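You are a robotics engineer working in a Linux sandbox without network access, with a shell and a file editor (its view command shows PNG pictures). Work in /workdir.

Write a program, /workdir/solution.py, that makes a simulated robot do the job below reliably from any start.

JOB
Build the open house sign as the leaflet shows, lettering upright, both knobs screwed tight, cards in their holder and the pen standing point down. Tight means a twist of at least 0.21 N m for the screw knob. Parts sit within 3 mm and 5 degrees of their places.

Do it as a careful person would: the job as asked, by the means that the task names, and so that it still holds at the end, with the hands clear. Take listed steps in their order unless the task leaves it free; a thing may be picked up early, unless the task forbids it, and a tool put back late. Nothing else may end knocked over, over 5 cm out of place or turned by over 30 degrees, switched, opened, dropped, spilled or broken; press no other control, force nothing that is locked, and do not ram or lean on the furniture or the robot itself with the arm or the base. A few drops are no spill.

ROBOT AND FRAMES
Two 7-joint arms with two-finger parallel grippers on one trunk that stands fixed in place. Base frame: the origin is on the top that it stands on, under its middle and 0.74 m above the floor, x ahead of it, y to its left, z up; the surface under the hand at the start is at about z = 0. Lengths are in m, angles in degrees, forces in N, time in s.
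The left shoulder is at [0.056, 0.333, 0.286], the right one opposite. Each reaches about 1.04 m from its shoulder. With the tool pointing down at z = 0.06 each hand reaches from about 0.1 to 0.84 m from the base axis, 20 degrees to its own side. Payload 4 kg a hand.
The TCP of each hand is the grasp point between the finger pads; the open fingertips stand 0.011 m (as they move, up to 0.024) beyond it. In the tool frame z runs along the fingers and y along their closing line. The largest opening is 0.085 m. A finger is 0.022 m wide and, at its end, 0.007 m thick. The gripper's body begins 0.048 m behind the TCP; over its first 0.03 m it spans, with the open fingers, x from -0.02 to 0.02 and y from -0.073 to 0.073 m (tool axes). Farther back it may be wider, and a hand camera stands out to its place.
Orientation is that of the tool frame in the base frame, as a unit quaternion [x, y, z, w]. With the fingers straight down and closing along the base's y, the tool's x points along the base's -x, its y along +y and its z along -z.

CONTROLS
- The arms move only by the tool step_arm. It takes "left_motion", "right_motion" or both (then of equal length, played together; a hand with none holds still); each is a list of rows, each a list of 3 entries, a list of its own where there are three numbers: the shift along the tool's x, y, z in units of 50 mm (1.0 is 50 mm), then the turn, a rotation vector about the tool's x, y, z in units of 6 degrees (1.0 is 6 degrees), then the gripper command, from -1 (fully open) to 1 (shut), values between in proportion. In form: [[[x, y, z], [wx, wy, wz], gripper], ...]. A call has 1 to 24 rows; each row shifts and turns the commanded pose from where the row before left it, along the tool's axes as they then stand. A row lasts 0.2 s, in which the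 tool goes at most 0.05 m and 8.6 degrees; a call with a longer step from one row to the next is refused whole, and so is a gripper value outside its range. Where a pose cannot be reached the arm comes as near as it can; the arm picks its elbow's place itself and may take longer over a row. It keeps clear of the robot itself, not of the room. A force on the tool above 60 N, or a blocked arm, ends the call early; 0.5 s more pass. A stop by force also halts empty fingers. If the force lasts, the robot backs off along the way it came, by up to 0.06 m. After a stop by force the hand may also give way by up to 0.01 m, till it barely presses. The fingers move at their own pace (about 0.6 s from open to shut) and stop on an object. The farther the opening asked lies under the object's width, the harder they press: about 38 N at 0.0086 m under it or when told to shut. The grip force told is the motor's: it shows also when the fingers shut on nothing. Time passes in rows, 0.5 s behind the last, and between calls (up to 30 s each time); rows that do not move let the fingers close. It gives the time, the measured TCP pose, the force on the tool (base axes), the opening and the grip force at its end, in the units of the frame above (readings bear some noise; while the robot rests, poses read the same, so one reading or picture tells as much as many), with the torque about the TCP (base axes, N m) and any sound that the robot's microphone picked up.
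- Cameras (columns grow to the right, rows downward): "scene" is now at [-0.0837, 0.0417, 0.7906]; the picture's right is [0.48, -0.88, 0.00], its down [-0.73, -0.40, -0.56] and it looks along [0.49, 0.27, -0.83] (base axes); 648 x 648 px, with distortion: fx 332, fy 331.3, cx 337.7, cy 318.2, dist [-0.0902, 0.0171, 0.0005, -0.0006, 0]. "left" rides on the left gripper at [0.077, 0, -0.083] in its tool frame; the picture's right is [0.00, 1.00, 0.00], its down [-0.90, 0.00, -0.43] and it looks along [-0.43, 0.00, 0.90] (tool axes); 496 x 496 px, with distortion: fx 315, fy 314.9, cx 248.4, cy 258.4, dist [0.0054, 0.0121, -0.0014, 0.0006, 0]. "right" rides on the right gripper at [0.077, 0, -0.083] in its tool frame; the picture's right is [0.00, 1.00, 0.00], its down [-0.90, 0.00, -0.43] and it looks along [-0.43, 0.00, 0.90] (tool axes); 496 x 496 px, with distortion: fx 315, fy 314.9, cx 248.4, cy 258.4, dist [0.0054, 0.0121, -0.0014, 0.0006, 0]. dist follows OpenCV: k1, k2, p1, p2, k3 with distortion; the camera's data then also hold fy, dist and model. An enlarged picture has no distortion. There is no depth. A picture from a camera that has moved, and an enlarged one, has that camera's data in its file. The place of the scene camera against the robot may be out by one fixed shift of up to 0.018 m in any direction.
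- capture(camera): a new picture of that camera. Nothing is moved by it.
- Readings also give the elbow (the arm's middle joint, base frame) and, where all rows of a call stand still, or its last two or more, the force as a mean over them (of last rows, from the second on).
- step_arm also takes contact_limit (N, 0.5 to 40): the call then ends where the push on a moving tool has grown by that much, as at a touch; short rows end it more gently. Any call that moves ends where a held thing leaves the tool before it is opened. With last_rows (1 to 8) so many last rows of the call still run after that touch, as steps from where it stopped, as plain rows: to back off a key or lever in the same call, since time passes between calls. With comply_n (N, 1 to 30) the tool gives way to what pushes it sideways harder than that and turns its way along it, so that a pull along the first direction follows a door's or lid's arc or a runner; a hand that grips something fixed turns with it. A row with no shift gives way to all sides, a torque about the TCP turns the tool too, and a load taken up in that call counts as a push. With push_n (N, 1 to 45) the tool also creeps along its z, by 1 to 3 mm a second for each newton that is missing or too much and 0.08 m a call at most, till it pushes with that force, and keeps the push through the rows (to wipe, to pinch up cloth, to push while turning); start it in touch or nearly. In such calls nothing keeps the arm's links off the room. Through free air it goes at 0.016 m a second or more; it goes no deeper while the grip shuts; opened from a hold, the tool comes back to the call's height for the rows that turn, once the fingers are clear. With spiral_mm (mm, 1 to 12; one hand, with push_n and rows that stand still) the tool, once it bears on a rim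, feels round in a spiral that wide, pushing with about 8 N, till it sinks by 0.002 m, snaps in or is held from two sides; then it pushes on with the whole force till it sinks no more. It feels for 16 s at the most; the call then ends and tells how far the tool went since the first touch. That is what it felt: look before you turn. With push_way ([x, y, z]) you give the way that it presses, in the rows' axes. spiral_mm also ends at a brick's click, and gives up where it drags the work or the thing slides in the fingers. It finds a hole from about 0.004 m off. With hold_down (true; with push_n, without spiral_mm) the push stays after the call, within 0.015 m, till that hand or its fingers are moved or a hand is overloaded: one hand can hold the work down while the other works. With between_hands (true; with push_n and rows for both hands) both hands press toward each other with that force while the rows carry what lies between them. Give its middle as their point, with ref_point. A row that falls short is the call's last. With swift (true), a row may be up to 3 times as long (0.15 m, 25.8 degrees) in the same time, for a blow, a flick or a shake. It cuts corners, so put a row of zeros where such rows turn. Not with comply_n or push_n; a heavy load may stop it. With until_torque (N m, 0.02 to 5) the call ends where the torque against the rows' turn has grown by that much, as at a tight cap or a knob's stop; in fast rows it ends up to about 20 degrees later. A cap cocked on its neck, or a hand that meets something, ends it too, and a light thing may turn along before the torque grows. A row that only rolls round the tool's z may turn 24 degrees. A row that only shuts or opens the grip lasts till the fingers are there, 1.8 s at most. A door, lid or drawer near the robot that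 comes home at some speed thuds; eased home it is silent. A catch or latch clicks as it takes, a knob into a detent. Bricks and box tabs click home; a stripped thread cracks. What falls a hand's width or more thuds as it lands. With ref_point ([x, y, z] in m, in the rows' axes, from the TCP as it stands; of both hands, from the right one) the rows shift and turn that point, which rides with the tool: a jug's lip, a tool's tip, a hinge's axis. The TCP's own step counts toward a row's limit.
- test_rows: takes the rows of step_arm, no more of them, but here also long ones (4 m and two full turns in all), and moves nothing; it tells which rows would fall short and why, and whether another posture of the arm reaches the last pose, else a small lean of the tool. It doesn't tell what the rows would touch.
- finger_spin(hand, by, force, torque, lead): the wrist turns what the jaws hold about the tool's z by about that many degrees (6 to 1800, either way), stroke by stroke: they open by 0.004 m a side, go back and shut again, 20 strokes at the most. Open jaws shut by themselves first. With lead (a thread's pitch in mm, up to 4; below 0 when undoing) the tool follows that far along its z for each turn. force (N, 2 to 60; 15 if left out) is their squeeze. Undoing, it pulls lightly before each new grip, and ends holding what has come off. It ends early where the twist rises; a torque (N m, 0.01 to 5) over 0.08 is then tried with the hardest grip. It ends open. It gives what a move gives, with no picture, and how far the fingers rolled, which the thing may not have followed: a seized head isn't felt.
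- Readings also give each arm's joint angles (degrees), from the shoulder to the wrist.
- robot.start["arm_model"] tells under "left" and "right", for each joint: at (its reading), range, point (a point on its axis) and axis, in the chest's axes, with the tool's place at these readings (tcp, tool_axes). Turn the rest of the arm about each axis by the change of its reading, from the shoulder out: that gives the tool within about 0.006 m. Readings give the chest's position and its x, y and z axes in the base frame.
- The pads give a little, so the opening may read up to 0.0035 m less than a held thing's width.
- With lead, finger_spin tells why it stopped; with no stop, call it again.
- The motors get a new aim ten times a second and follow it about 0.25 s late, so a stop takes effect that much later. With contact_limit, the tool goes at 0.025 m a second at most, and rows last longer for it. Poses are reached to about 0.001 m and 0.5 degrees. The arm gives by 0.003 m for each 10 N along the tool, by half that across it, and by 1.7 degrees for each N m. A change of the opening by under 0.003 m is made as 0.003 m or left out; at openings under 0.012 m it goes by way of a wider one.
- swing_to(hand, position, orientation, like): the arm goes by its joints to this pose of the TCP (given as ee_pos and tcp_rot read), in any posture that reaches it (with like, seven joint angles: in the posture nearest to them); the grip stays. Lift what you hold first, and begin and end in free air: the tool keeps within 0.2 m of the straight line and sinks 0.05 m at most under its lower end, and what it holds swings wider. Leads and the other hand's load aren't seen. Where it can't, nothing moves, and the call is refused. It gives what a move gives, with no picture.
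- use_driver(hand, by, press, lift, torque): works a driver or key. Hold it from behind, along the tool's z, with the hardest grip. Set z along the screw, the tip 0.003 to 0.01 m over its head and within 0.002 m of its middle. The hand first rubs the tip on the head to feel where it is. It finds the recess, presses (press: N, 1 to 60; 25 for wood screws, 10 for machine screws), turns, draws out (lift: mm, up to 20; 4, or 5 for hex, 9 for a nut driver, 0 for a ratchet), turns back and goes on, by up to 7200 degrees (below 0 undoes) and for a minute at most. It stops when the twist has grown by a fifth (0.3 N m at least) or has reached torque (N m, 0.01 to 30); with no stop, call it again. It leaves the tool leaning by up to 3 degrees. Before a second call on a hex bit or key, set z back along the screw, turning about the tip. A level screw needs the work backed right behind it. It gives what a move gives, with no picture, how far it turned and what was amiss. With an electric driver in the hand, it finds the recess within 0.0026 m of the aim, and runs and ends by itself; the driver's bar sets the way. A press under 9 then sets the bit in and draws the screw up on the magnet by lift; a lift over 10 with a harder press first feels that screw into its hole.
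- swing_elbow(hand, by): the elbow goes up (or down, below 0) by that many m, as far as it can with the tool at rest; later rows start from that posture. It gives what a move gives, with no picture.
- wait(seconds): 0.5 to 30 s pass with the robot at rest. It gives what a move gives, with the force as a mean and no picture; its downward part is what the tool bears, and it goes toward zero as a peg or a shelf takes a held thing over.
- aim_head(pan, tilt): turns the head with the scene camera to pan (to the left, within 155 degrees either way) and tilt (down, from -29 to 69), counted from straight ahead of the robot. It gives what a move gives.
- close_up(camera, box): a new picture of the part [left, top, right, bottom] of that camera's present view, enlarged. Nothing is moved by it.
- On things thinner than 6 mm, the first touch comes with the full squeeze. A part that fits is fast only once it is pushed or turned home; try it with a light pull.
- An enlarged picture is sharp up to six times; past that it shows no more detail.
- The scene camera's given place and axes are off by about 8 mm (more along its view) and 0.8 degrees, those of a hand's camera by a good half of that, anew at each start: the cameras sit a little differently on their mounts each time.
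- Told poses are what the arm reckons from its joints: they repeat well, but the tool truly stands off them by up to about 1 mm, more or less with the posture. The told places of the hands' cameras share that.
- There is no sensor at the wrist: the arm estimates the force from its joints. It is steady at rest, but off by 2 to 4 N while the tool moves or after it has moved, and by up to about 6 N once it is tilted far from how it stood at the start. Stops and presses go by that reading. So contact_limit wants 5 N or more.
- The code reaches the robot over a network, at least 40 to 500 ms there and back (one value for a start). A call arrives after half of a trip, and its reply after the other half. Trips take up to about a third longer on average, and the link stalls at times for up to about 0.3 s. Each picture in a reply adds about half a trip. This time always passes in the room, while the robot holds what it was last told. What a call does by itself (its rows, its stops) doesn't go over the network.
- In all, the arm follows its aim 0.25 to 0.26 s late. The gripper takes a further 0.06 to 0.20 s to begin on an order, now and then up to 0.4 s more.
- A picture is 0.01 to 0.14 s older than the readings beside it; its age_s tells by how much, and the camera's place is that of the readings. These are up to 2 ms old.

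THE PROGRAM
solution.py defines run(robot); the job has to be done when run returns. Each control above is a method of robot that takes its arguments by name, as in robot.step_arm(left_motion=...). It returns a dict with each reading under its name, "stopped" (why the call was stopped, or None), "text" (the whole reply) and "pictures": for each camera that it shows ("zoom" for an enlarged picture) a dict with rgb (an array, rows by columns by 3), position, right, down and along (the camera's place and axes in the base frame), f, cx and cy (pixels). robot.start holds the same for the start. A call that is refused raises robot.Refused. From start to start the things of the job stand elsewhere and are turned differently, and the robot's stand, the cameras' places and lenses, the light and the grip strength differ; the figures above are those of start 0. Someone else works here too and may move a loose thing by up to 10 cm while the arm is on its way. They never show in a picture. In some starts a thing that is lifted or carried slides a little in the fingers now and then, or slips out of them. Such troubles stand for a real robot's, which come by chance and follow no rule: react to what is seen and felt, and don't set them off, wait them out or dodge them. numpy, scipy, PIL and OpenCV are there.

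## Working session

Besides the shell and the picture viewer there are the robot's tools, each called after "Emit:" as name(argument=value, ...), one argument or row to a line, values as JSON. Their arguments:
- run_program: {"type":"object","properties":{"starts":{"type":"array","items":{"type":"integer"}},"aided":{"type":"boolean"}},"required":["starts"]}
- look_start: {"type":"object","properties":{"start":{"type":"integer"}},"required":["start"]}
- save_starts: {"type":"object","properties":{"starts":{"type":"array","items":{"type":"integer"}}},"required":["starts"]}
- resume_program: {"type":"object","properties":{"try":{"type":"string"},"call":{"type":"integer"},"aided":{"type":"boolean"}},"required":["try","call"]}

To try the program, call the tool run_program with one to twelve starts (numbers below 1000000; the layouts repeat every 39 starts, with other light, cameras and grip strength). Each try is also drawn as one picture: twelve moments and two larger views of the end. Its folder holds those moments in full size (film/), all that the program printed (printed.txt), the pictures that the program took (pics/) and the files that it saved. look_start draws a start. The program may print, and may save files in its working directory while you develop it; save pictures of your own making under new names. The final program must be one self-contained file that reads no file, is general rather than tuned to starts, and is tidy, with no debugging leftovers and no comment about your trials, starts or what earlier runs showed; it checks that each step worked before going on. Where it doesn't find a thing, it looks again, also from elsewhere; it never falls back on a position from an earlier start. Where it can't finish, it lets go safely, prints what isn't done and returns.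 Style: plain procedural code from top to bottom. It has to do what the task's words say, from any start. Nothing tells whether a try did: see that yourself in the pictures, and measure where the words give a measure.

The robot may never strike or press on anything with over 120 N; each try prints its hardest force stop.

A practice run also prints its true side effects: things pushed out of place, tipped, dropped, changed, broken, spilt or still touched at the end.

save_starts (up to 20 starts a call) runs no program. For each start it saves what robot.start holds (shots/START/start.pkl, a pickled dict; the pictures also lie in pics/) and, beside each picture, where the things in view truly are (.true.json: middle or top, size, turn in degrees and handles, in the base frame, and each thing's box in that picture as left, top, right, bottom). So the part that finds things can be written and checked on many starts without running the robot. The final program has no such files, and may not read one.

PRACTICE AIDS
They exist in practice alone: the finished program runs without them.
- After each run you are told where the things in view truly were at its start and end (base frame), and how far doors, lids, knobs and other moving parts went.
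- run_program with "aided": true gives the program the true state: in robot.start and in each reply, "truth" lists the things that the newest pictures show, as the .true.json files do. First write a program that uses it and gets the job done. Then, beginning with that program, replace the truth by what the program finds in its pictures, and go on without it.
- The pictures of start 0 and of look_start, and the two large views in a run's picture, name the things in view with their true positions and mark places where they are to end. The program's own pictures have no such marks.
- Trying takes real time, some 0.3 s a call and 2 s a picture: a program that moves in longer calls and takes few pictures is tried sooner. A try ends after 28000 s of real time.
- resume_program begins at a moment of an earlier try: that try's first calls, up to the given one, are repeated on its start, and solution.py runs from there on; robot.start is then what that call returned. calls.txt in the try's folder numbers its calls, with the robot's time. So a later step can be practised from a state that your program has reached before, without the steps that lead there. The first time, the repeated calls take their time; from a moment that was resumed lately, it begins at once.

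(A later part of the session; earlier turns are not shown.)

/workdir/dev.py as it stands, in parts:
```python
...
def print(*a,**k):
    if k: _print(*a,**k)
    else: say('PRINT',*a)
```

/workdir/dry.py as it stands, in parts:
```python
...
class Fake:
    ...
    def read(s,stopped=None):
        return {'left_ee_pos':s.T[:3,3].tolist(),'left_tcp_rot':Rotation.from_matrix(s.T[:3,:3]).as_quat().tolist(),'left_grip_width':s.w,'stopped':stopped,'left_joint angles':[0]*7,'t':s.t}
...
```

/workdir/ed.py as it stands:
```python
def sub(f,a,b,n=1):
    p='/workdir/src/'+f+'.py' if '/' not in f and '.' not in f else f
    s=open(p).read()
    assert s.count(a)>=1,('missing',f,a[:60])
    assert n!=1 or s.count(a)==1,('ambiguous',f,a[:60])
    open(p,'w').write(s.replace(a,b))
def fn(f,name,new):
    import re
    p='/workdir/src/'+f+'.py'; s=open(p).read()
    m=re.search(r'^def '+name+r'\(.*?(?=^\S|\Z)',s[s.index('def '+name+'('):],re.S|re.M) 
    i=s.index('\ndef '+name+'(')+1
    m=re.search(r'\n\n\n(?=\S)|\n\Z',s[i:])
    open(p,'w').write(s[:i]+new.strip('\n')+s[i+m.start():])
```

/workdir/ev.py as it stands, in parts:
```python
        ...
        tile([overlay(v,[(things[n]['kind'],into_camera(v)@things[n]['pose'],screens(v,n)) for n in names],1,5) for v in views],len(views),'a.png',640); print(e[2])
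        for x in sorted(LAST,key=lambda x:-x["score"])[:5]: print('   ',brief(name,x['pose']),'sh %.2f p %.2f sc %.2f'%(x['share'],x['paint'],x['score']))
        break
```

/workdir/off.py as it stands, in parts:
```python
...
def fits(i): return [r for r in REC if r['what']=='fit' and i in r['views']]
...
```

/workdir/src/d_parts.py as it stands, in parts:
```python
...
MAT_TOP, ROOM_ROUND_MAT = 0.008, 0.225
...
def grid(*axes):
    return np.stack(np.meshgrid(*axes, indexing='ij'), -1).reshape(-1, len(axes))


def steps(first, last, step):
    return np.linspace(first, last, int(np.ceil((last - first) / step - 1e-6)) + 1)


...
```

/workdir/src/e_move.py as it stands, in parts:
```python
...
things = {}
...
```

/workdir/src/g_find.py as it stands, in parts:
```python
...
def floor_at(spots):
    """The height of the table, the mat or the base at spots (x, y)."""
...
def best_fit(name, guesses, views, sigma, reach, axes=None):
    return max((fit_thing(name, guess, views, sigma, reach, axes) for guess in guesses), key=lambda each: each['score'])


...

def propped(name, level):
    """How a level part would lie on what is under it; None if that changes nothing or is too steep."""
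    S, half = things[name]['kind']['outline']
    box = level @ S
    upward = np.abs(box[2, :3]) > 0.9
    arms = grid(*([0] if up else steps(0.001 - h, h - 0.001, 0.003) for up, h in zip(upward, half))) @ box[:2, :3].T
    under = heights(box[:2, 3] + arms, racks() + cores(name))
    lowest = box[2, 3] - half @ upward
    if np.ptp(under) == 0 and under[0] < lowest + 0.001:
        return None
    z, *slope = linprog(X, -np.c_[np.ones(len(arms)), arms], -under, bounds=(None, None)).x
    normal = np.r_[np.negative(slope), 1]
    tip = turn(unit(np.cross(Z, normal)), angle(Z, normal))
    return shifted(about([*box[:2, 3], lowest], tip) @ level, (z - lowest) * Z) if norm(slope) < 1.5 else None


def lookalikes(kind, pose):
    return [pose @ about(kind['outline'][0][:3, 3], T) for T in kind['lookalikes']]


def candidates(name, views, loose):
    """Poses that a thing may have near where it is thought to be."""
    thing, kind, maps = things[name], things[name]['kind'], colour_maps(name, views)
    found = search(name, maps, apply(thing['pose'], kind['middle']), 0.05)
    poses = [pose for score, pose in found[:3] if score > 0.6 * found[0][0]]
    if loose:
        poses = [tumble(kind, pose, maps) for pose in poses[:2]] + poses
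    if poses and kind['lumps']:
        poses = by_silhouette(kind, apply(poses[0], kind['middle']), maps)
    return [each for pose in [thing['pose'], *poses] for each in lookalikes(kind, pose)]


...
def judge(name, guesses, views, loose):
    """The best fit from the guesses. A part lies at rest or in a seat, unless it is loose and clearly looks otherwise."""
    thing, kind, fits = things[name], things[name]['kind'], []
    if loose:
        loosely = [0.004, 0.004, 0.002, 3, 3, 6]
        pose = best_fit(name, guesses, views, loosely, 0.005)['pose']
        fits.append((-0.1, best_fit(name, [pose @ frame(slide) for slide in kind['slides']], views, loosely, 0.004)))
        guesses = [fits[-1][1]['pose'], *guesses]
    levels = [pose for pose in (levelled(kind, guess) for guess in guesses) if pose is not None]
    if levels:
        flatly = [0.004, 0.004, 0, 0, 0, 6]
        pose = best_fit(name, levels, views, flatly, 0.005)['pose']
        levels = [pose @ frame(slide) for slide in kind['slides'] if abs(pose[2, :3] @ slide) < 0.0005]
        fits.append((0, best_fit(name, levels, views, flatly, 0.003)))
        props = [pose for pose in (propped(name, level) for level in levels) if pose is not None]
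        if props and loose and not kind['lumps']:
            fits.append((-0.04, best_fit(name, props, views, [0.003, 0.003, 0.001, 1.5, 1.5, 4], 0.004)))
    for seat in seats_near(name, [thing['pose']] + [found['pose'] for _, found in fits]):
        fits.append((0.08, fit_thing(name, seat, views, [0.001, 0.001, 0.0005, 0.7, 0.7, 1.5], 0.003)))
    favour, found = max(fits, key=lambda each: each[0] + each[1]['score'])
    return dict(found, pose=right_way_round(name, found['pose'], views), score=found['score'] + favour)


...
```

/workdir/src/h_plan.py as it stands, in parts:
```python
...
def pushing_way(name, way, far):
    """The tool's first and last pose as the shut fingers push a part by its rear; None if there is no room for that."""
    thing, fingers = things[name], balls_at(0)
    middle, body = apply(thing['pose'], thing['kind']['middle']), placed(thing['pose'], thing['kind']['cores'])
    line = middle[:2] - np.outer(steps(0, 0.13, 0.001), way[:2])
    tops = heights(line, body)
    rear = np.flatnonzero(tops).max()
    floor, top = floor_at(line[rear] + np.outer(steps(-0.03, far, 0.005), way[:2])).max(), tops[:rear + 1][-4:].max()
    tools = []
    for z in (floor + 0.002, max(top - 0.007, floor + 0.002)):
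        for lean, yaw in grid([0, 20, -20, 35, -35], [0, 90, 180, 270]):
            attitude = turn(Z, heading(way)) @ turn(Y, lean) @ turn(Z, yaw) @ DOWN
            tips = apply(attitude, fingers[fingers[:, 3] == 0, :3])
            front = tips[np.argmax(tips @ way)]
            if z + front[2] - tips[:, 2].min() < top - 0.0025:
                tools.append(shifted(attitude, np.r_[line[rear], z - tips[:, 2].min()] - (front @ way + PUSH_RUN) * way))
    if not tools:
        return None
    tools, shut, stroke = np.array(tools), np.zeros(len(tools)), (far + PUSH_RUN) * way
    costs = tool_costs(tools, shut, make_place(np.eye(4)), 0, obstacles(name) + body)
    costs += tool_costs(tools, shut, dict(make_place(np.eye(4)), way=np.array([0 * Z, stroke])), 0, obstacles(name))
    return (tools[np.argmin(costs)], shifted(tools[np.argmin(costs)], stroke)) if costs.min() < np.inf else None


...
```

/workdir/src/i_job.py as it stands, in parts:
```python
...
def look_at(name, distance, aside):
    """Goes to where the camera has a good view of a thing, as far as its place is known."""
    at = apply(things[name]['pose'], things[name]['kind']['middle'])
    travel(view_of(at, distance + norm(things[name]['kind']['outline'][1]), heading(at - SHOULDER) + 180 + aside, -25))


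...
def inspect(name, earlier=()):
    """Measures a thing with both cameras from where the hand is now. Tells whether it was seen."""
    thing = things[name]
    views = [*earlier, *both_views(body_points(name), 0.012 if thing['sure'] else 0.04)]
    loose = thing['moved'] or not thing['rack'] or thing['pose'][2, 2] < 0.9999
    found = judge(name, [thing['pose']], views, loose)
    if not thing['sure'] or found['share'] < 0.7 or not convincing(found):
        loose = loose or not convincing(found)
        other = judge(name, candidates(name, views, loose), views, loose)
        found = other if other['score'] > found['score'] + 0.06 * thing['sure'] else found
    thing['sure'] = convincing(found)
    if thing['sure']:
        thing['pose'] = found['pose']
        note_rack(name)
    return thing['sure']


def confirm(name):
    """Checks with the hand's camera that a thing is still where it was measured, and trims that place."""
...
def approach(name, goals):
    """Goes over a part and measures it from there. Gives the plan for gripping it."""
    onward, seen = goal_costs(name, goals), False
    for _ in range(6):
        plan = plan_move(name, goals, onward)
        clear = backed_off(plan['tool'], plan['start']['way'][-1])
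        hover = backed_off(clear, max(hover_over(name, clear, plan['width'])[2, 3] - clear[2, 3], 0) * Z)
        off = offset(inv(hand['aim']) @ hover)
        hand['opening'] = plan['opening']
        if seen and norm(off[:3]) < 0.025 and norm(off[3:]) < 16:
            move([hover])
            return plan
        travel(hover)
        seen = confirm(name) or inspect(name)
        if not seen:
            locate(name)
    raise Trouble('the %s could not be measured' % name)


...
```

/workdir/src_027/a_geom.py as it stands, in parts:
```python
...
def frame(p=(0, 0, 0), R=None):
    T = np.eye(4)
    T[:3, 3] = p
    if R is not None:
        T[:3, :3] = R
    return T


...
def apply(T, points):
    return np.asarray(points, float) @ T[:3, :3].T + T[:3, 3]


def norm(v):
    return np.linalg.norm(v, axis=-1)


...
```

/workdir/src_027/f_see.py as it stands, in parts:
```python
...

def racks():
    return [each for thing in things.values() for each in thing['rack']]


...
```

View /workdir/a.png

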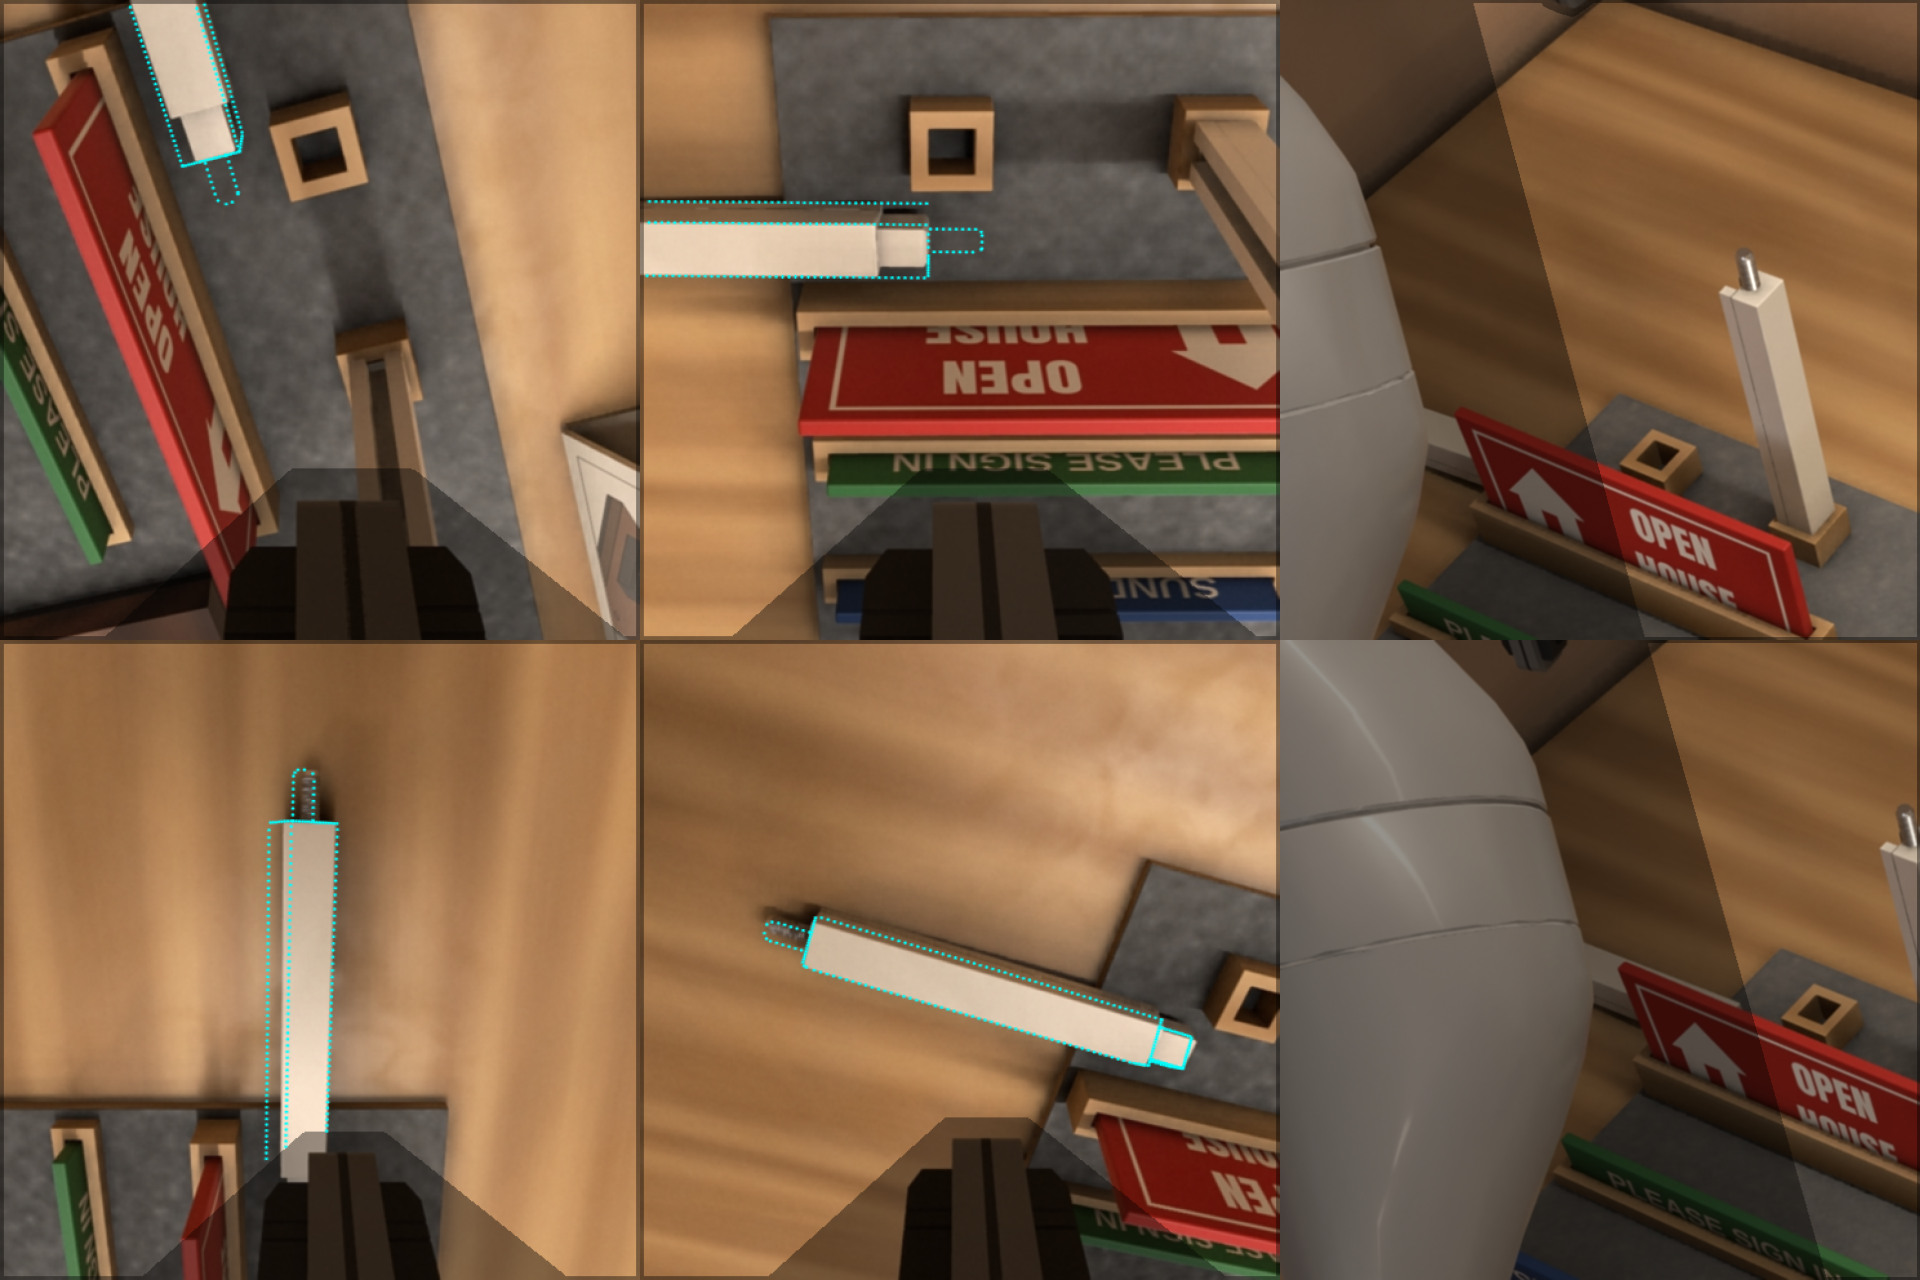

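```bash
cd /workdir && sed -i 's/key=lambda x:-x\["score"\])\[:5\]/key=lambda x:-x["score"])[:int(os.environ.get("N",5))]/' ev.py && sed -i '2s/^/import os; /' ev.py && N=14 python ev.py 027_start120 post 109
```

```text
027_120 INSP 109 first post  ok  sh 0.54 p 0.73 n 510 e0  18.5 err [  0.9 -18.5   1. ] tilt  -8.1 yaw    0.9  BAD 19.9s
{'name': 'grooved post', 'centre': [0.42, 0.74, 0.015], 'size': [0.02, 0.02, 0.184], 'yaw': -90.0, 'tilt': 94, 'foot_top_z': [-0.001, 0.032]}
    (0.4209 0.7225 0.0160 yaw -88.8 tilt 85.9) sh 0.54 p 0.73 sc 0.95
    (0.4209 0.7195 0.0163 yaw -88.0 tilt 85.7) sh 0.48 p 0.73 sc 0.90
    (0.4210 0.7151 0.0165 yaw -88.2 tilt 85.8) sh 0.47 p 0.71 sc 0.88
    (0.4199 0.7252 0.0163 yaw 2.4 tilt 86.5) sh 0.37 p 0.79 sc 0.85
    (0.4208 0.7270 0.0157 yaw -88.2 tilt 85.9) sh 0.50 p 0.74 sc 0.85
    (0.4210 0.7122 0.0168 yaw -88.3 tilt 85.7) sh 0.46 p 0.67 sc 0.85
    (0.4203 0.7222 0.0163 yaw 2.5 tilt 86.0) sh 0.39 p 0.77 sc 0.85
    (0.4211 0.7021 0.0176 yaw 0.9 tilt 85.5) sh 0.45 p 0.66 sc 0.85
    (0.4169 0.7393 0.0208 yaw -171.7 tilt 94.1) sh 0.44 p 0.86 sc 0.84
    (0.4205 0.7388 0.0152 yaw 0.8 tilt 86.2) sh 0.62 p 0.73 sc 0.84
    (0.4211 0.7075 0.0172 yaw -88.1 tilt 85.5) sh 0.45 p 0.66 sc 0.84
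    (0.4207 0.7389 0.0151 yaw -88.1 tilt 86.0) sh 0.62 p 0.73 sc 0.84
    (0.4200 0.7215 0.0105 yaw 2.3 tilt 91.6) sh 0.37 p 0.75 sc 0.84
    (0.4182 0.7229 0.0224 yaw 176.6 tilt 84.7) sh 0.32 p 0.84 sc 0.84
```

View /workdir/a.png

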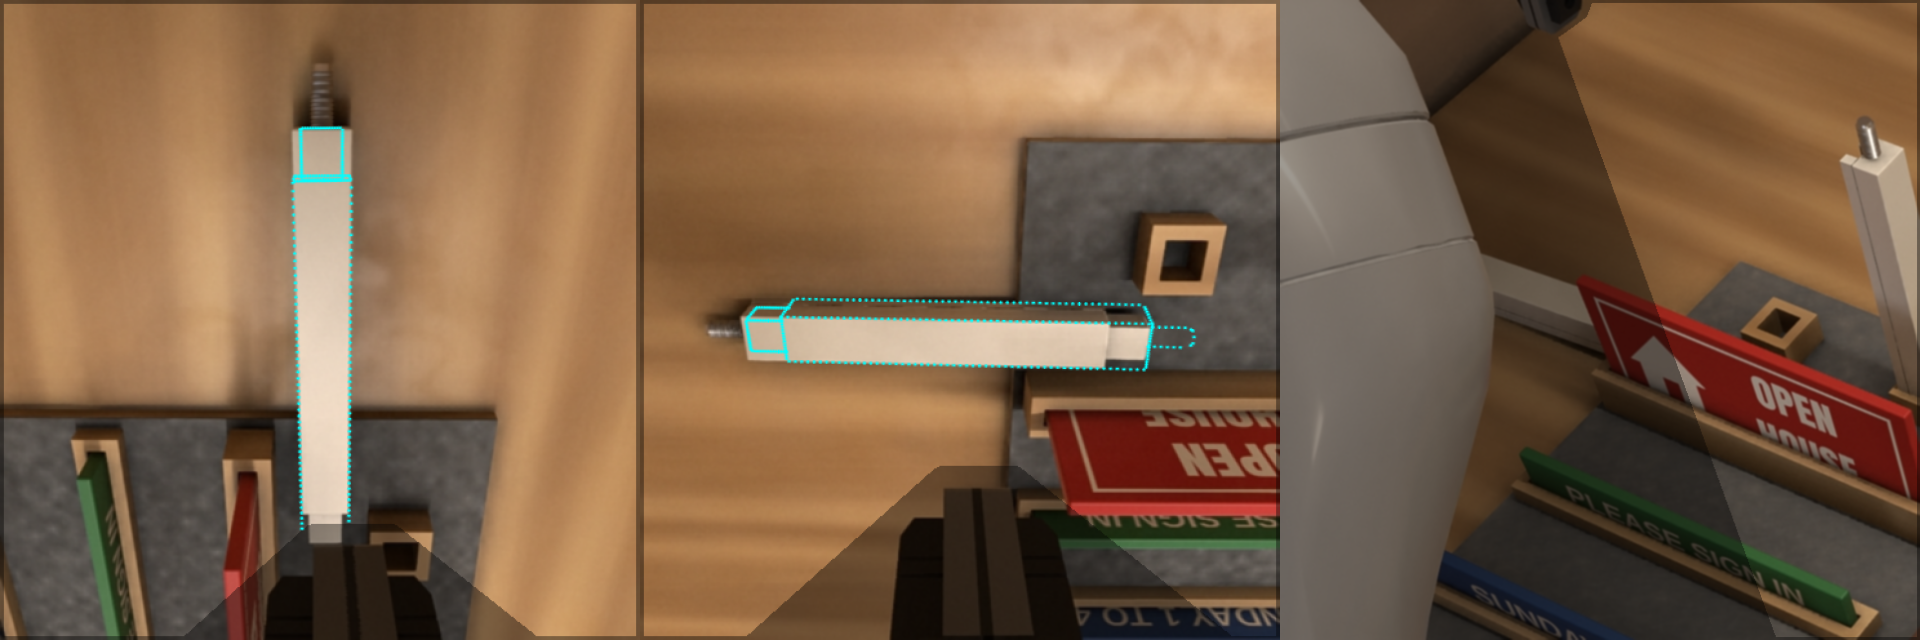

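```bash
cd /workdir && cat > e2.py <<'EOF'
from ed import *
sub('i_job',"""        found = other if other['score'] > found['score'] + 0.06 * thing['sure'] else found
""","""        found = other if other['score'] > found['score'] + 0.06 * thing['sure'] else found
    if loose and 0.35 < found['share'] < 0.7:
        other = judge(name, lookalikes(thing['kind'], found['pose']), views, loose)
        found = other if other['score'] > found['score'] + 0.03 else found
""")
EOF
python e2.py && (for p in 109 129 ; do N=4 python ev.py 027_start120 post $p; done & for p in 102 124 91; do N=4 python ev.py 027_start120 post $p; done; wait)
```

```text
027_120 INSP 102 first post  ok  sh 0.67 p 0.90 n 176 e0   2.7 err [ 12.8   5.1 -12.6] tilt  -2.5 yaw -177.6  BAD 11.9s
{'name': 'grooved post', 'centre': [0.42, 0.74, 0.015], 'size': [0.02, 0.02, 0.184], 'yaw': -90.0, 'tilt': 94, 'foot_top_z': [-0.001, 0.032]}
    (0.4329 0.7441 0.0024 yaw -0.0 tilt 91.5) sh 0.67 p 0.90 sc 1.14
    (0.4331 0.7402 0.0024 yaw 0.0 tilt 91.4) sh 0.66 p 0.91 sc 1.13
    (0.4332 0.7360 0.0027 yaw 0.0 tilt 91.4) sh 0.68 p 0.91 sc 1.11
    (0.4326 0.7513 0.0023 yaw -0.5 tilt 91.7) sh 0.61 p 0.89 sc 1.08
027_120 INSP 109 first post  ok  sh 0.75 p 0.73 n 464 e0  18.5 err [ 0.6 -0.6 -0.2] tilt   0.0 yaw -179.2   26.6s
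{'name': 'grooved post', 'centre': [0.42, 0.74, 0.015], 'size': [0.02, 0.02, 0.184], 'yaw': -90.0, 'tilt': 94, 'foot_top_z': [-0.001, 0.032]}
    (0.4207 0.7389 0.0149 yaw -86.9 tilt 94.2) sh 0.75 p 0.73 sc 1.09
    (0.4207 0.7389 0.0149 yaw -87.4 tilt 94.2) sh 0.75 p 0.73 sc 1.09
    (0.4206 0.7384 0.0148 yaw -179.1 tilt 94.1) sh 0.74 p 0.73 sc 1.07
    (0.4206 0.7384 0.0148 yaw 0.8 tilt 94.0) sh 0.71 p 0.73 sc 1.05
027_120 INSP 124 first post  ok  sh 0.63 p 0.93 n 214 e0  11.0 err [ 8.2 -4.1 -8.7] tilt   1.8 yaw  177.5  BAD 17.3s
{'name': 'grooved post', 'centre': [0.43, 0.75, 0.015], 'size': [0.02, 0.02, 0.184], 'yaw': -90.0, 'tilt': 94, 'foot_top_z': [-0.001, 0.031]}
    (0.4381 0.7449 0.0066 yaw -0.0 tilt 96.7) sh 0.64 p 0.93 sc 1.13
    (0.4381 0.7449 0.0066 yaw -17.8 tilt 96.7) sh 0.64 p 0.93 sc 1.13
    (0.4380 0.7451 0.0066 yaw -0.0 tilt 97.1) sh 0.64 p 0.93 sc 1.13
    (0.4381 0.7448 0.0066 yaw 180.0 tilt 96.7) sh 0.63 p 0.93 sc 1.12
027_120 INSP 129 first post  ok  sh 0.75 p 0.71 n 420 e0  11.0 err [ 0.5 -0.5 -0.1] tilt  -0.3 yaw  178.6   25.6s
{'name': 'grooved post', 'centre': [0.43, 0.75, 0.015], 'size': [0.02, 0.02, 0.184], 'yaw': -90.0, 'tilt': 94, 'foot_top_z': [-0.001, 0.031]}
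    (0.4305 0.7485 0.0150 yaw -91.7 tilt 93.7) sh 0.75 p 0.71 sc 1.07
    (0.4304 0.7485 0.0149 yaw -91.7 tilt 93.7) sh 0.75 p 0.71 sc 1.07
    (0.4271 0.7485 0.0151 yaw -3.2 tilt 93.5) sh 0.54 p 0.91 sc 1.04
    (0.4271 0.7485 0.0150 yaw -3.2 tilt 93.4) sh 0.53 p 0.91 sc 1.04
027_120 INSP  91 first post  ok  sh 0.53 p 0.67 n 497 e0  89.3 err [ 1.2 -0.3  2.7] tilt  -5.3 yaw  178.6  BAD 23.2s
{'name': 'grooved post', 'centre': [0.42, 0.74, 0.015], 'size': [0.02, 0.02, 0.184], 'yaw': -90.0, 'tilt': 94, 'foot_top_z': [-0.001, 0.032]}
    (0.4212 0.7387 0.0177 yaw -1.4 tilt 88.7) sh 0.53 p 0.67 sc 0.86
    (0.4212 0.7387 0.0177 yaw -1.3 tilt 88.9) sh 0.53 p 0.67 sc 0.85
    (0.4216 0.7395 0.0187 yaw -94.7 tilt 92.5) sh 0.54 p 0.57 sc 0.83
    (0.4216 0.7394 0.0186 yaw -179.7 tilt 92.5) sh 0.53 p 0.57 sc 0.83
```

```bash
cd /workdir && cat > e2.py <<'EOF'
from ed import *
sub('i_job',"""        seen = confirm(name) or inspect(name)
        if not seen:
""","""        before = middle_of(name)
        seen = (confirm(name) or inspect(name)) and norm(middle_of(name) - before) < 0.005
        if not seen:
""")
sub('f_see',"""def racks():""","""def middle_of(name):
    return apply(things[name]['pose'], things[name]['kind']['middle'])


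def racks():""")
sub('g_find',"""        fits.append((-0.1, best_fit(name, [pose @ frame(slide) for slide in kind['slides']], views, loosely, 0.004)))
        guesses = [fits[-1][1]['pose'], *guesses]
""","""        found = best_fit(name, [pose @ frame(slide) for slide in kind['slides']], views, loosely, 0.004)
        corners = apply(found['pose'], kind['edges'][:, :3])
        sunk = np.max(np.minimum(floor_at(corners[:, :2]), MAT_TOP) - corners[:, 2])
        fits.append((-0.1 - 40 * max(sunk - 0.002, 0), found))
        guesses = [found['pose'], *guesses]
""")
import re
for f in ('i_job','h_plan','g_find'):
    p='src/%s.py'%f; s=open(p).read()
    for a in ("apply(thing['pose'], thing['kind']['middle'])","apply(things[name]['pose'], things[name]['kind']['middle'])","apply(thing['pose'], kind['middle'])"):
        print(f,a,s.count(a)); s=s.replace(a,'middle_of(name)')
    open(p,'w').write(s)
EOF
python e2.py && grep -n "middle_of" src/*.py && (for p in 102 ; do N=4 python ev.py 027_start120 post $p; done & for p in 124; do N=4 python ev.py 027_start120 post $p; done; wait)
```

```text
i_job apply(thing['pose'], thing['kind']['middle']) 3
i_job apply(things[name]['pose'], things[name]['kind']['middle']) 1
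i_job apply(thing['pose'], kind['middle']) 0
h_plan apply(thing['pose'], thing['kind']['middle']) 1
h_plan apply(things[name]['pose'], things[name]['kind']['middle']) 0
h_plan apply(thing['pose'], kind['middle']) 1
g_find apply(thing['pose'], thing['kind']['middle']) 0
g_find apply(things[name]['pose'], things[name]['kind']['middle']) 0
g_find apply(thing['pose'], kind['middle']) 1
src/f_see.py:111:def middle_of(name):
src/g_find.py:274:    found = search(name, maps, middle_of(name), 0.05)
src/h_plan.py:134:        start['pose'] = about(middle_of(name), askew) @ thing['pose']
src/h_plan.py:184:    middle, body = middle_of(name), placed(thing['pose'], thing['kind']['cores'])
src/i_job.py:113:    at = middle_of(name)
src/i_job.py:121:        aimed, thing['sure'] = middle_of(name), False
src/i_job.py:127:        if not inspect(name, [first]) or norm(middle_of(name) - aimed) < 0.03:
src/i_job.py:140:            at = middle_of(name)
src/i_job.py:262:        before = middle_of(name)
src/i_job.py:263:        seen = (confirm(name) or inspect(name)) and norm(middle_of(name) - before) < 0.005
027_120 INSP 102 first post  NO  sh 0.60 p 0.90 n 179 e0   2.7 err [ 11.9   5.8 -10.5] tilt  -0.7 yaw -178.3  BAD 10.3s
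{'name': 'grooved post', 'centre': [0.42, 0.74, 0.015], 'size': [0.02, 0.02, 0.184], 'yaw': -90.0, 'tilt': 94, 'foot_top_z': [-0.001, 0.032]}
    (0.4320 0.7448 0.0045 yaw -176.3 tilt 93.3) sh 0.60 p 0.90 sc 1.07
    (0.4320 0.7447 0.0046 yaw -3.4 tilt 93.2) sh 0.59 p 0.90 sc 1.07
    (0.4315 0.7447 0.0046 yaw 3.4 tilt 93.2) sh 0.59 p 0.90 sc 1.06
    (0.4316 0.7643 0.0028 yaw -176.6 tilt 92.6) sh 0.53 p 0.88 sc 1.00
027_120 INSP 124 first post  NO  sh 0.63 p 0.93 n 214 e0  11.0 err [ 8.2 -4.1 -8.7] tilt   1.8 yaw  177.5  BAD 17.4s
{'name': 'grooved post', 'centre': [0.43, 0.75, 0.015], 'size': [0.02, 0.02, 0.184], 'yaw': -90.0, 'tilt': 94, 'foot_top_z': [-0.001, 0.031]}
    (0.4382 0.7449 0.0064 yaw -180.0 tilt 95.8) sh 0.63 p 0.93 sc 1.12
    (0.4384 0.7416 0.0062 yaw -179.9 tilt 94.8) sh 0.62 p 0.93 sc 1.08
    (0.4391 0.7536 0.0054 yaw -179.4 tilt 94.7) sh 0.59 p 0.91 sc 1.08
    (0.4390 0.7535 0.0055 yaw -179.4 tilt 94.5) sh 0.58 p 0.91 sc 1.07
```

```bash
cd /workdir && cat t21.py dev.py; cat fall.py | head -80
```

```text
# t21.py RUN call : plan for a recorded state
exec(open('/workdir/off.py').read())
for a in sys.argv[1:]:
    d,c=a.split(':'); openrun(d); r=[r for r in REC if r['what']=='plan' and r['call']==int(c)][0]; restore(r); name=r['name']
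    for n in things: things[n]['homes']=[dict(h,go=shifted) for h in things[n]['homes']]; things[n]['doubts']=0
    goals=[dict(g,go=shifted) for g in r['goals']]
    def tl(T): return '(%.3f %.3f %.3f lean %.0f cam %.0f)'%(*T[:3,3],angle(T[:3,2],-Z),heading(T[:3,0]))
    for k in range(4):
        t=time.time()
        try: p=plan_move(name,goals,goal_costs(name,goals)); print(a,'grip',tl(p['tool']),'cost %.0f'%p['cost'],'askew'*int(p['askew']),'to',p['place']['pose'][:3,3]); break
        except NoGrip:
            try: f,l,after=plan_push(name,goals)
            except NoGrip: print(a,'NO PUSH',brief(name,things[name]['pose'])); break
            print(a,brief(name,things[name]['pose']),'push',tl(f),(l-f)[:3,3],'->',brief(name,after),'%.0fs'%(time.time()-t)); things[name]['pose']=after

# ================= development hooks
import pickle, time, os, traceback
OUT=open('log.txt','w'); np.set_printoptions(precision=2,suppress=True,linewidth=220)
DEV=dict(calls=0,truth=[],n=0,pics=0)
TRUE={'first post':'grooved post','second post':'grooved post','green strip':'green sign strip','red panel':'red sign panel','blue strip':'blue sign strip','rail':'cap rail','first knob':'screw knob','second knob':'screw knob','holder':'card holder','cards':'business card pack','pen':'guest pen','base':'sign base'}
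def say(*a): print('%3d %5.1f'%(DEV['calls'],hand['readings']['t']),*a,file=OUT,flush=True)
def brief(name,pose):
    k=things[name]['kind']; m=apply(pose,k['middle']+([0,0,0.001] if 'post' in name else 0))
    s='(%.4f %.4f %.4f y%.1f t%.1f)'%(*m,heading(pose[:3,1] if abs(pose[2,2])>.8 else pose[:3,2]),angle(pose[:3,2],Z))
    c=[t for t in DEV['truth'] if t['name']==TRUE.get(name)]
    if c:
        t=min(c,key=lambda t:norm(m-t['centre'])); s+=' err%s T[y%g t%g]'%(((m-t['centre'])*1e3).round(1),t['yaw'],t['tilt'])
    return s
def mm(T): return (offset(T)*[1e3,1e3,1e3,1,1,1]).round(1)
START=int(os.getcwd().split('start')[-1]) if 'start' in os.getcwd() else -1
DROPS=eval(open('/workdir/drops.txt').read()).get(START,{}); SKIP=DROPS.pop('skip',[])
ORDER=[n for n in ORDER if n not in SKIP]
if 'first knob' in SKIP: stand_knobs_up=lambda:None
class Spy:
    def __init__(s,r): s.r=r; s.start=r.start; s.Refused=r.Refused
    def __getattr__(s,k):
        def f(**a):
            if k=='step_arm' and 'left_motion' in a and hand.get('load') and DROPS.get(hand['load'][0]) and not set(a)-{'left_motion'} and a['left_motion'][0][2]==1:
                name=hand['load'][0]; rows=a['left_motion']; todo=DROPS[name]
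                if todo[0]>=len(rows): todo[0]-=len(rows)
                else:
                    n=todo.pop(0); g=1-2*min(grip_width()+0.008,WIDEST)/WIDEST; still=[[0,0,0],[0,0,0],g]
                    s.r.step_arm(left_motion=rows[:n]+[[r[0],r[1],g] for r in rows[n:n+2]]+[still]*2); out=s.r.step_arm(left_motion=[[[0,0,0],[0,0,0],1]]); DEV['calls']+=2
                    say('   TEST DROP',name,out['left_ee_pos'],out['left_grip_width']); return dict(out,stopped='dropped for a test')
            try: out=getattr(s.r,k)(**a)
            except s.r.Refused as e: DEV['calls']+=1; say('REFUSED',k,e); raise
            DEV['calls']+=1
            if out.get('truth'): DEV['truth']=out['truth']
            if k=='close_up': DEV['pics']+=1
            if out.get('stopped'): say('   stop:',k,'contact' if 'as much as was asked' in out['stopped'] else out['stopped'][:110],'F',out.get('left_wrist_force'),'w',out.get('left_grip_width'))
            if k=='finger_spin': say('   spin:',out.get('fingers rolled'),out['left_ee_pos'],out['left_ft_torque'])
            if k.startswith('swing'): say('   swing',hand['readings']['left_joint angles'],'->',out['left_joint angles'])
            snd=[v for kk,v in out.items() if 'sound' in kk or 'heard' in kk]
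            if snd: say('   SOUND',snd)
            return out
        return f
def hook(name,after=None,before=None):
    f=globals()[name]
    def g(*a,**k):
        if before: before(*a,**k)
        t=time.process_time()
        try: r=f(*a,**k)
        except Trouble as e:
            if not getattr(e,'said',0): say('TROUBLE in',name,':',e); e.said=1
            raise
        DEV['dt']=time.process_time()-t
        if after: after(r,*a,**k)
        return r
    globals()[name]=g
_make_view=make_view
VIEWS={}
def make_view(picture,camera,blind):
    v=_make_view(picture,camera,blind); v['id']=DEV['calls']; VIEWS[v['id']]=(camera,[b.astype(np.float32) for b in blind],dict(lenses[camera])); return v
def state():
    return dict(things={n:{k:v for k,v in t.items() if k!='kind'} for n,t in things.items()},clutter=list(clutter),hand={k:v for k,v in hand.items() if k not in('robot','readings')},width=hand['readings']['left_grip_width'],truth=DEV['truth'],call=DEV['calls'],lenses={k:dict(v) for k,v in lenses.items()})
def plain(x):
    if isinstance(x,dict): return {k:plain(v) for k,v in x.items() if k!='go'}
    return [plain(v) for v in x] if isinstance(x,list) else x
REC=[]; DEV['depth']=0
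def show_fit(r,name,guesses,views,sigma,reach,axes=None,hosts=()):
    if len(views)<4: say('   fit',name,'pic',views[0]['id'],'n',len(guesses),'sh %.2f p %.2f'%(r['share'],r['paint']),brief(name,r['pose']),'amiss %.2f'%r['amiss'] if hosts else '')
    REC.append(dict(state(),what='fit',name=name,result=r,guesses=guesses,views=[v['id'] for v in views],sigma=sigma,reach=reach,axes=axes,hosts=hosts))
def bf_after(*a): DEV['depth']=0; show_fit(*a)
hook('best_fit',bf_after,lambda *a:DEV.update(depth=1))
hook('fit_thing',lambda r,name,guess,*a:DEV['depth'] or show_fit(r,name,[guess],*a))
hook('spot',lambda r,name,*a:say('spot',name,r and brief(name,things[name]['pose']),'%.1fs'%DEV['dt']))
hook('calibrate',lambda r,c,v,*a:len(v)==1 or say('calibrate %.2f'%r,c,mm(lenses[c]['error']),brief('base',things['base']['pose']) if things['base']['pose'] is not None else ''))
def tl(T): return '(%.3f %.3f %.3f lean %.0f cam %.0f)'%(*T[:3,3],angle(T[:3,2],-Z),heading(T[:3,0]))
def plan_after(r,name,goals,onward):
    say('plan',name,'cost %.1f'%r['cost'],'tool',tl(r['tool']),'grasp',mm(things[name]['kind']['grasps'][things[name]['grasp'][0]])[:3],'w%.0f'%(r['width']*1e3),'askew'*int(r['askew']),'to',r['place']['pose'][:3,3].round(3).tolist(),'t%.0f'%angle(r['place']['pose'][:3,2],Z),'%.1fs'%DEV['dt'])
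hook('plan_move',plan_after,lambda name,goals,onward:REC.append(dict(state(),what='plan',name=name,goals=goals)))
def ml_before(*a): DEV['within']=hand['load'][1]
hook('measure_load',lambda r,*a:say('load moved',mm(hand['load'][1]@inv(DEV['within'])),'host shift',mm(inv(tool_pose())@r@tool_pose()),'w',hand['readings']['left_grip_width']),ml_before)
hook('lower_into',lambda r,*a:say('lowered short %.1f'%(r*1e3),'feel',a[2]*1e3,'off',((tool_pose()@hand['load'][1])[:2,3]-a[1][:2,3])*1e3,tl(tool_pose()),'F',hand['readings']['left_wrist_force']))
hook('bring',None,lambda name,*a:(say('=== bring',name),REC.append(dict(state(),what='bring',name=name))))
hook('set_opening',lambda r,w:say('grip %.3f -> %.4f'%(w,r),hand['readings']['left_finger_force']))
hook('in_place',lambda r,name,goals:things[name]['moved'] and say('in place' if r else 'NOT IN PLACE',name,mm(inv(min(goals,key=lambda g:norm(g['pose'][:3,3]-things[name]['pose'][:3,3]))['pose'])@things[name]['pose'])))
hook('plan_push',lambda r,name,goals:say('push',name,tl(r[0]),(r[1]-r[0])[:3,3]*1e3,'%.1fs'%DEV['dt']))
hook('check_placed',lambda r,name:things[name]['kind']['groove'] and say('groove',np.round(DEV['gm'][-4:],2)))
hook('groove_match',lambda r,*a:DEV.setdefault('gm',[]).append(r))
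for _n in ('take','put','move','route','locate','inspect'): hook(_n)
_run=run
_build=build
def build():
    if not DROPS: return _build()
    failed=False
    for name in ORDER:
        if things[name]['done'] or failed and name not in('holder','cards','pen') or name=='cards' and not things['holder']['done']: continue
        try: bring(name,goals_for,in_place); things[name]['done']=True
        except Trouble as e:
            say('STOPPED',name,e); failed=True
            if hand['load']: give_up(); follow([lifted(hand['aim'],0.3)],contact_limit=20)
def resume(robot):
    import glob
    d,call=open('/workdir/resume.txt').read().split(); d=glob.glob('/workdir/runs/'+d+'*')[0]
    r=[r for r in pickle.load(open(d+'/rec.pkl','rb'))[0] if r['call']==int(call) and r['what'] in('bring','plan')][0]
    first=pickle.load(open(d+'/first.pkl','rb')); pickle.dump(first,open('first.pkl','wb'))
    kit=make_kit(); things.update({n:dict({'tight':False,'lost':False,'homes':[],'pushes':0}|t,kind=kit[n],doubts=0.0,grasp=[],done=n in ORDER[:ORDER.index(r['name'])] and t['moved']) for n,t in r['things'].items()})
    clutter[:]=r['clutter']; lenses.update(r['lenses']); hand.update({'way out':[]}|r['hand'],robot=robot,readings=robot.start)
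    for n in things: note_rack(n); things[n]['goals']=[]; things[n]['homes']=[dict(h,go=shifted) for h in things[n]['homes']]
    robot.start=dict(robot.start,pictures=first); DEV['calls']=int(call)
    try: build()
    except Trouble as e: say('STOPPED',e)
    follow([raised(hand['aim'], 0.38)], contact_limit=20)
def run(robot):
    try:
        if robot.start['t']>0: resume(Spy(robot))
        else: pickle.dump(robot.start['pictures'],open('first.pkl','wb')); _run(Spy(robot))
    except Exception: traceback.print_exc(file=OUT); OUT.flush(); raise
    finally:
        T={}
        for cam in ('left','scene'):
            for t in robot.capture(camera=cam).get('truth',[]): T[t['name'],tuple(t['centre'])]=t
        pickle.dump(list(T.values()),open('end.pkl','wb'))
        pickle.dump((plain(REC),VIEWS),open('rec.pkl','wb')); say('END cpu %.0f pics %d'%(time.process_time(),DEV['pics']))
_print=print
def print(*a,**k):
    if k: _print(*a,**k)
    else: say('PRINT',*a)
# dry runs of fallen parts: python fall.py name first last [-v]
import sys; ARG=sys.argv[1:]; __name__='x'; exec(open('/workdir/dry.py').read())
name=[n for n in ORDER if ARG[0] in n][-1 if 'second' in ARG[0] else 0]
def setup(k):
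    rng=np.random.default_rng([k,7]); s=k%39; w,cl=world(s,rng); W.clear(); W.update(w); LOG.clear(); things.clear(); clutter[:]=cl
    DEV.update(drag=False,cl=cl,picks=0,name='',seat=None,costs=[])
    for n,kind in KIT.items():
        things[n]=dict(kind=kind,pose=W[n].copy(),rack=[],homes=[],goals=[],grasp=[],doubts=0.0,pushes=0,sure=False,moved=False,lost=False,tight=False,done=False); note_rack(n)
    hand.update(aim=frame([.4,.4,.4])@turn(Z,180)@DOWN,load=None,opening=WIDEST); hand['way out']=[]
    for n in ORDER[:ORDER.index(name)]:
        g=min(goals_for(n),key=lambda g:g['cost']); W[n]=g['pose'].copy(); things[n].update(pose=W[n].copy(),moved=True,done=True)
    kind=KIT[name]; a=apply(W[name],kind['middle']); b=apply(goals_for(name)[0]['pose'],kind['middle'])
    for _ in range(500):
        at=a[:2]+(b-a)[:2]*rng.uniform(0,1)+rng.normal(0,.035,2)
        rests={'post':[turn(Y,90)@turn(Z,q) for q in(0,90,180,270)],'strip':[turn(Y,90),turn(Y,-90)],'panel':[turn(Y,90),turn(Y,-90)],'rail':[turn(Y,q) for q in(0,)],'knob':[turn(X,99)],
               'holder':[turn(Y,q) for q in(0,0,90,-90,180)],'cards':[turn(Y,90),turn(Y,-90)],'pen':ON_END}[name.split()[-1]]
        rest=rests[rng.integers(len(rests))]
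        yaw=rng.normal(0,20) if name.split()[-1] in('strip','panel','rail') else rng.uniform(0,360)
        pose=resting(kind,rest,at[None],np.array([yaw]))[0]
        if 'knob' not in name:
            things[name]['pose']=pose; p=propped(name,pose); pose=pose if p is None else p
        pts=apply(pose,skeleton([kind['outline']],0.004)); pts=pts+unit(pts.mean(0)-pts)*0.002
        if not buried(pts,hulls(name)+racks()+ROBOT_BODY).any() and pts[:,2].max()<0.075: break
    W[name]=pose; things[name].update(pose=pose.copy(),moved=True,lost=True)
    return s,pose
for k in range(int(ARG[1]),int(ARG[2])):
    s,pose=setup(k); robot=Fake(hand['aim']); hand.update(robot=robot,readings=robot.start); t=time.time(); ok='OK  '
    try: bring(name,goals_for,in_place)
    except Trouble as e: ok='FAIL'; LOG.append(str(e))
    m=apply(pose,KIT[name]['middle'])-W['base'][:3,3]*[1,1,0]
    if ok=='FAIL' or robot.bad or V or len(ARG)>3: _print(k,ok,name,m.round(3),'tilt %.0f yaw %.0f'%(angle(pose[:3,2],Z),heading(pose[:3,np.argmax(KIT[name]['outline'][1])])),'slope %.0f'%(90-angle(pose[:3,np.argmax(KIT[name]['outline'][1])],Z)),'picks',DEV['picks'],'cpu %.0f'%(time.time()-t),sorted(robot.bad)[:1] or '',sorted(set(x.replace(name,'').replace('; trying again','') for x in LOG)) or '',flush=True)
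    else: DEV.setdefault('sum',[]).append('%d%s'%(DEV['picks'],'d'*sum('drag' in x for x in LOG)))
_print(name,'ok:',' '.join(DEV.get('sum',[])))
```

```bash
cd /workdir && cat > e2.py <<'EOF'
from ed import *
sub('g_find','''def propped(name, level):
    """How a level part would lie on what is under it; None if that changes nothing or is too steep."""''','''def propped(name, level, inset=0.001):
    """How a level part would lie on what is under it (by more than the inset); None if level or too steep."""''')
sub('g_find',"""    arms = grid(*([0] if up else steps(0.001 - h, h - 0.001, 0.003) for up, h in zip(upward, half))) @ box[:2, :3].T
""","""    inner = np.maximum(half - inset, 0.001)
    arms = grid(*([0] if up else steps(-h, h, 0.003) for up, h in zip(upward, inner))) @ box[:2, :3].T
""")
sub('h_plan',"propped(name, level)","propped(name, level, 0.005)")
EOF
python e2.py; for r in 106 131; do grep -n "plan\|drag\|TROUBLE\|STOPPED" runs/027_start$r/log.txt | grep -i "strip" | head -8; done; python - <<'EOF'
import pickle
for s in (106,131):
    R=pickle.load(open(f'/workdir/runs/027_start{s}/rec.pkl','rb'))[0]
    print(s,[(r['call'],r['name']) for r in R if r['what']=='plan'])
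EOF
```

```text
124:151 308.8 plan green strip cost 8.5 tool (0.275 0.601 0.050 lean 9 cam -90) grasp [ 0.  6. 42.] w6  to [0.279, 0.34, 0.034] t0 0.1s
127:156 324.9 plan green strip cost 3.7 tool (0.275 0.601 0.050 lean 9 cam -90) grasp [ 0.  6. 42.] w6  to [0.279, 0.34, 0.034] t0 0.1s
186:230 455.1 plan blue strip cost 4.2 tool (0.209 0.595 0.049 lean 0 cam 90) grasp [ 0.  0. 41.] w6  to [0.279, 0.34, 0.15] t0 0.0s
188:233 463.3 plan blue strip cost -0.3 tool (0.210 0.595 0.049 lean 0 cam 90) grasp [ 0.  0. 41.] w6  to [0.279, 0.34, 0.15] t0 0.0s
204:251 488.4 TROUBLE in plan_move : there is no way to grip the blue strip
205:251 488.4 drag blue strip (0.239 0.576 0.041 lean 20 cam 105) [  7.59 -23.82   0.  ]
216:261 513.9 TROUBLE in plan_move : there is no way to grip the blue strip
217:261 513.9 drag blue strip (0.238 0.631 0.041 lean 20 cam -30) [-2.32 49.95  0.  ]
116:136 278.8 plan green strip cost 6.0 tool (0.325 0.689 0.050 lean 9 cam 90) grasp [ 0. -6. 42.] w6  to [0.33, 0.44, 0.034] t0 0.1s
118:139 285.9 plan green strip cost 1.9 tool (0.325 0.689 0.050 lean 9 cam 90) grasp [ 0. -6. 42.] w6  to [0.33, 0.44, 0.034] t0 0.1s
134:157 310.7 TROUBLE in plan_move : there is no way to grip the green strip
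135:157 310.7 drag green strip (0.361 0.662 0.038 lean 0 cam 180) [ -5.99 159.89   0.  ]
150:171 348.8 plan green strip cost 26.1 tool (0.343 0.726 0.132 lean 49 cam 91) grasp [ 0. 24. 41.] w6  to [0.325, 0.695, 0.008] t0 0.5s
160:178 365.6 plan green strip cost 25.8 tool (0.347 0.691 0.162 lean 51 cam 93) grasp [ 0. 48. 41.] w6  to [0.325, 0.695, 0.008] t0 0.0s
168:184 373.6 plan green strip cost 39.7 tool (0.346 0.706 0.059 lean 37 cam -180) grasp [-4.1  1.7 15. ] w30  to [0.325, 0.76, 0.101] t90 0.0s
177:191 387.4 TROUBLE in plan_move : there is no way to grip the green strip
106 [(80, 'first post'), (83, 'first post'), (111, 'second post'), (114, 'second post'), (151, 'green strip'), (156, 'green strip'), (191, 'red panel'), (194, 'red panel'), (230, 'blue strip'), (233, 'blue strip'), (251, 'blue strip'), (261, 'blue strip'), (279, 'blue strip'), (289, 'blue strip'), (299, 'blue strip'), (309, 'blue strip'), (310, 'holder'), (316, 'holder'), (341, 'cards'), (346, 'cards'), (364, 'cards'), (367, 'cards'), (388, 'cards'), (391, 'cards'), (429, 'pen'), (432, 'pen'), (450, 'pen'), (454, 'pen'), (473, 'pen'), (476, 'pen')]
131 [(73, 'first post'), (77, 'first post'), (105, 'second post'), (108, 'second post'), (136, 'green strip'), (139, 'green strip'), (157, 'green strip'), (171, 'green strip'), (178, 'green strip'), (184, 'green strip'), (191, 'green strip'), (203, 'green strip'), (210, 'green strip'), (225, 'green strip'), (232, 'green strip'), (240, 'green strip'), (250, 'green strip'), (251, 'holder'), (254, 'holder'), (284, 'cards'), (289, 'cards'), (308, 'cards'), (314, 'cards'), (334, 'cards'), (340, 'cards'), (376, 'pen'), (379, 'pen')]
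```

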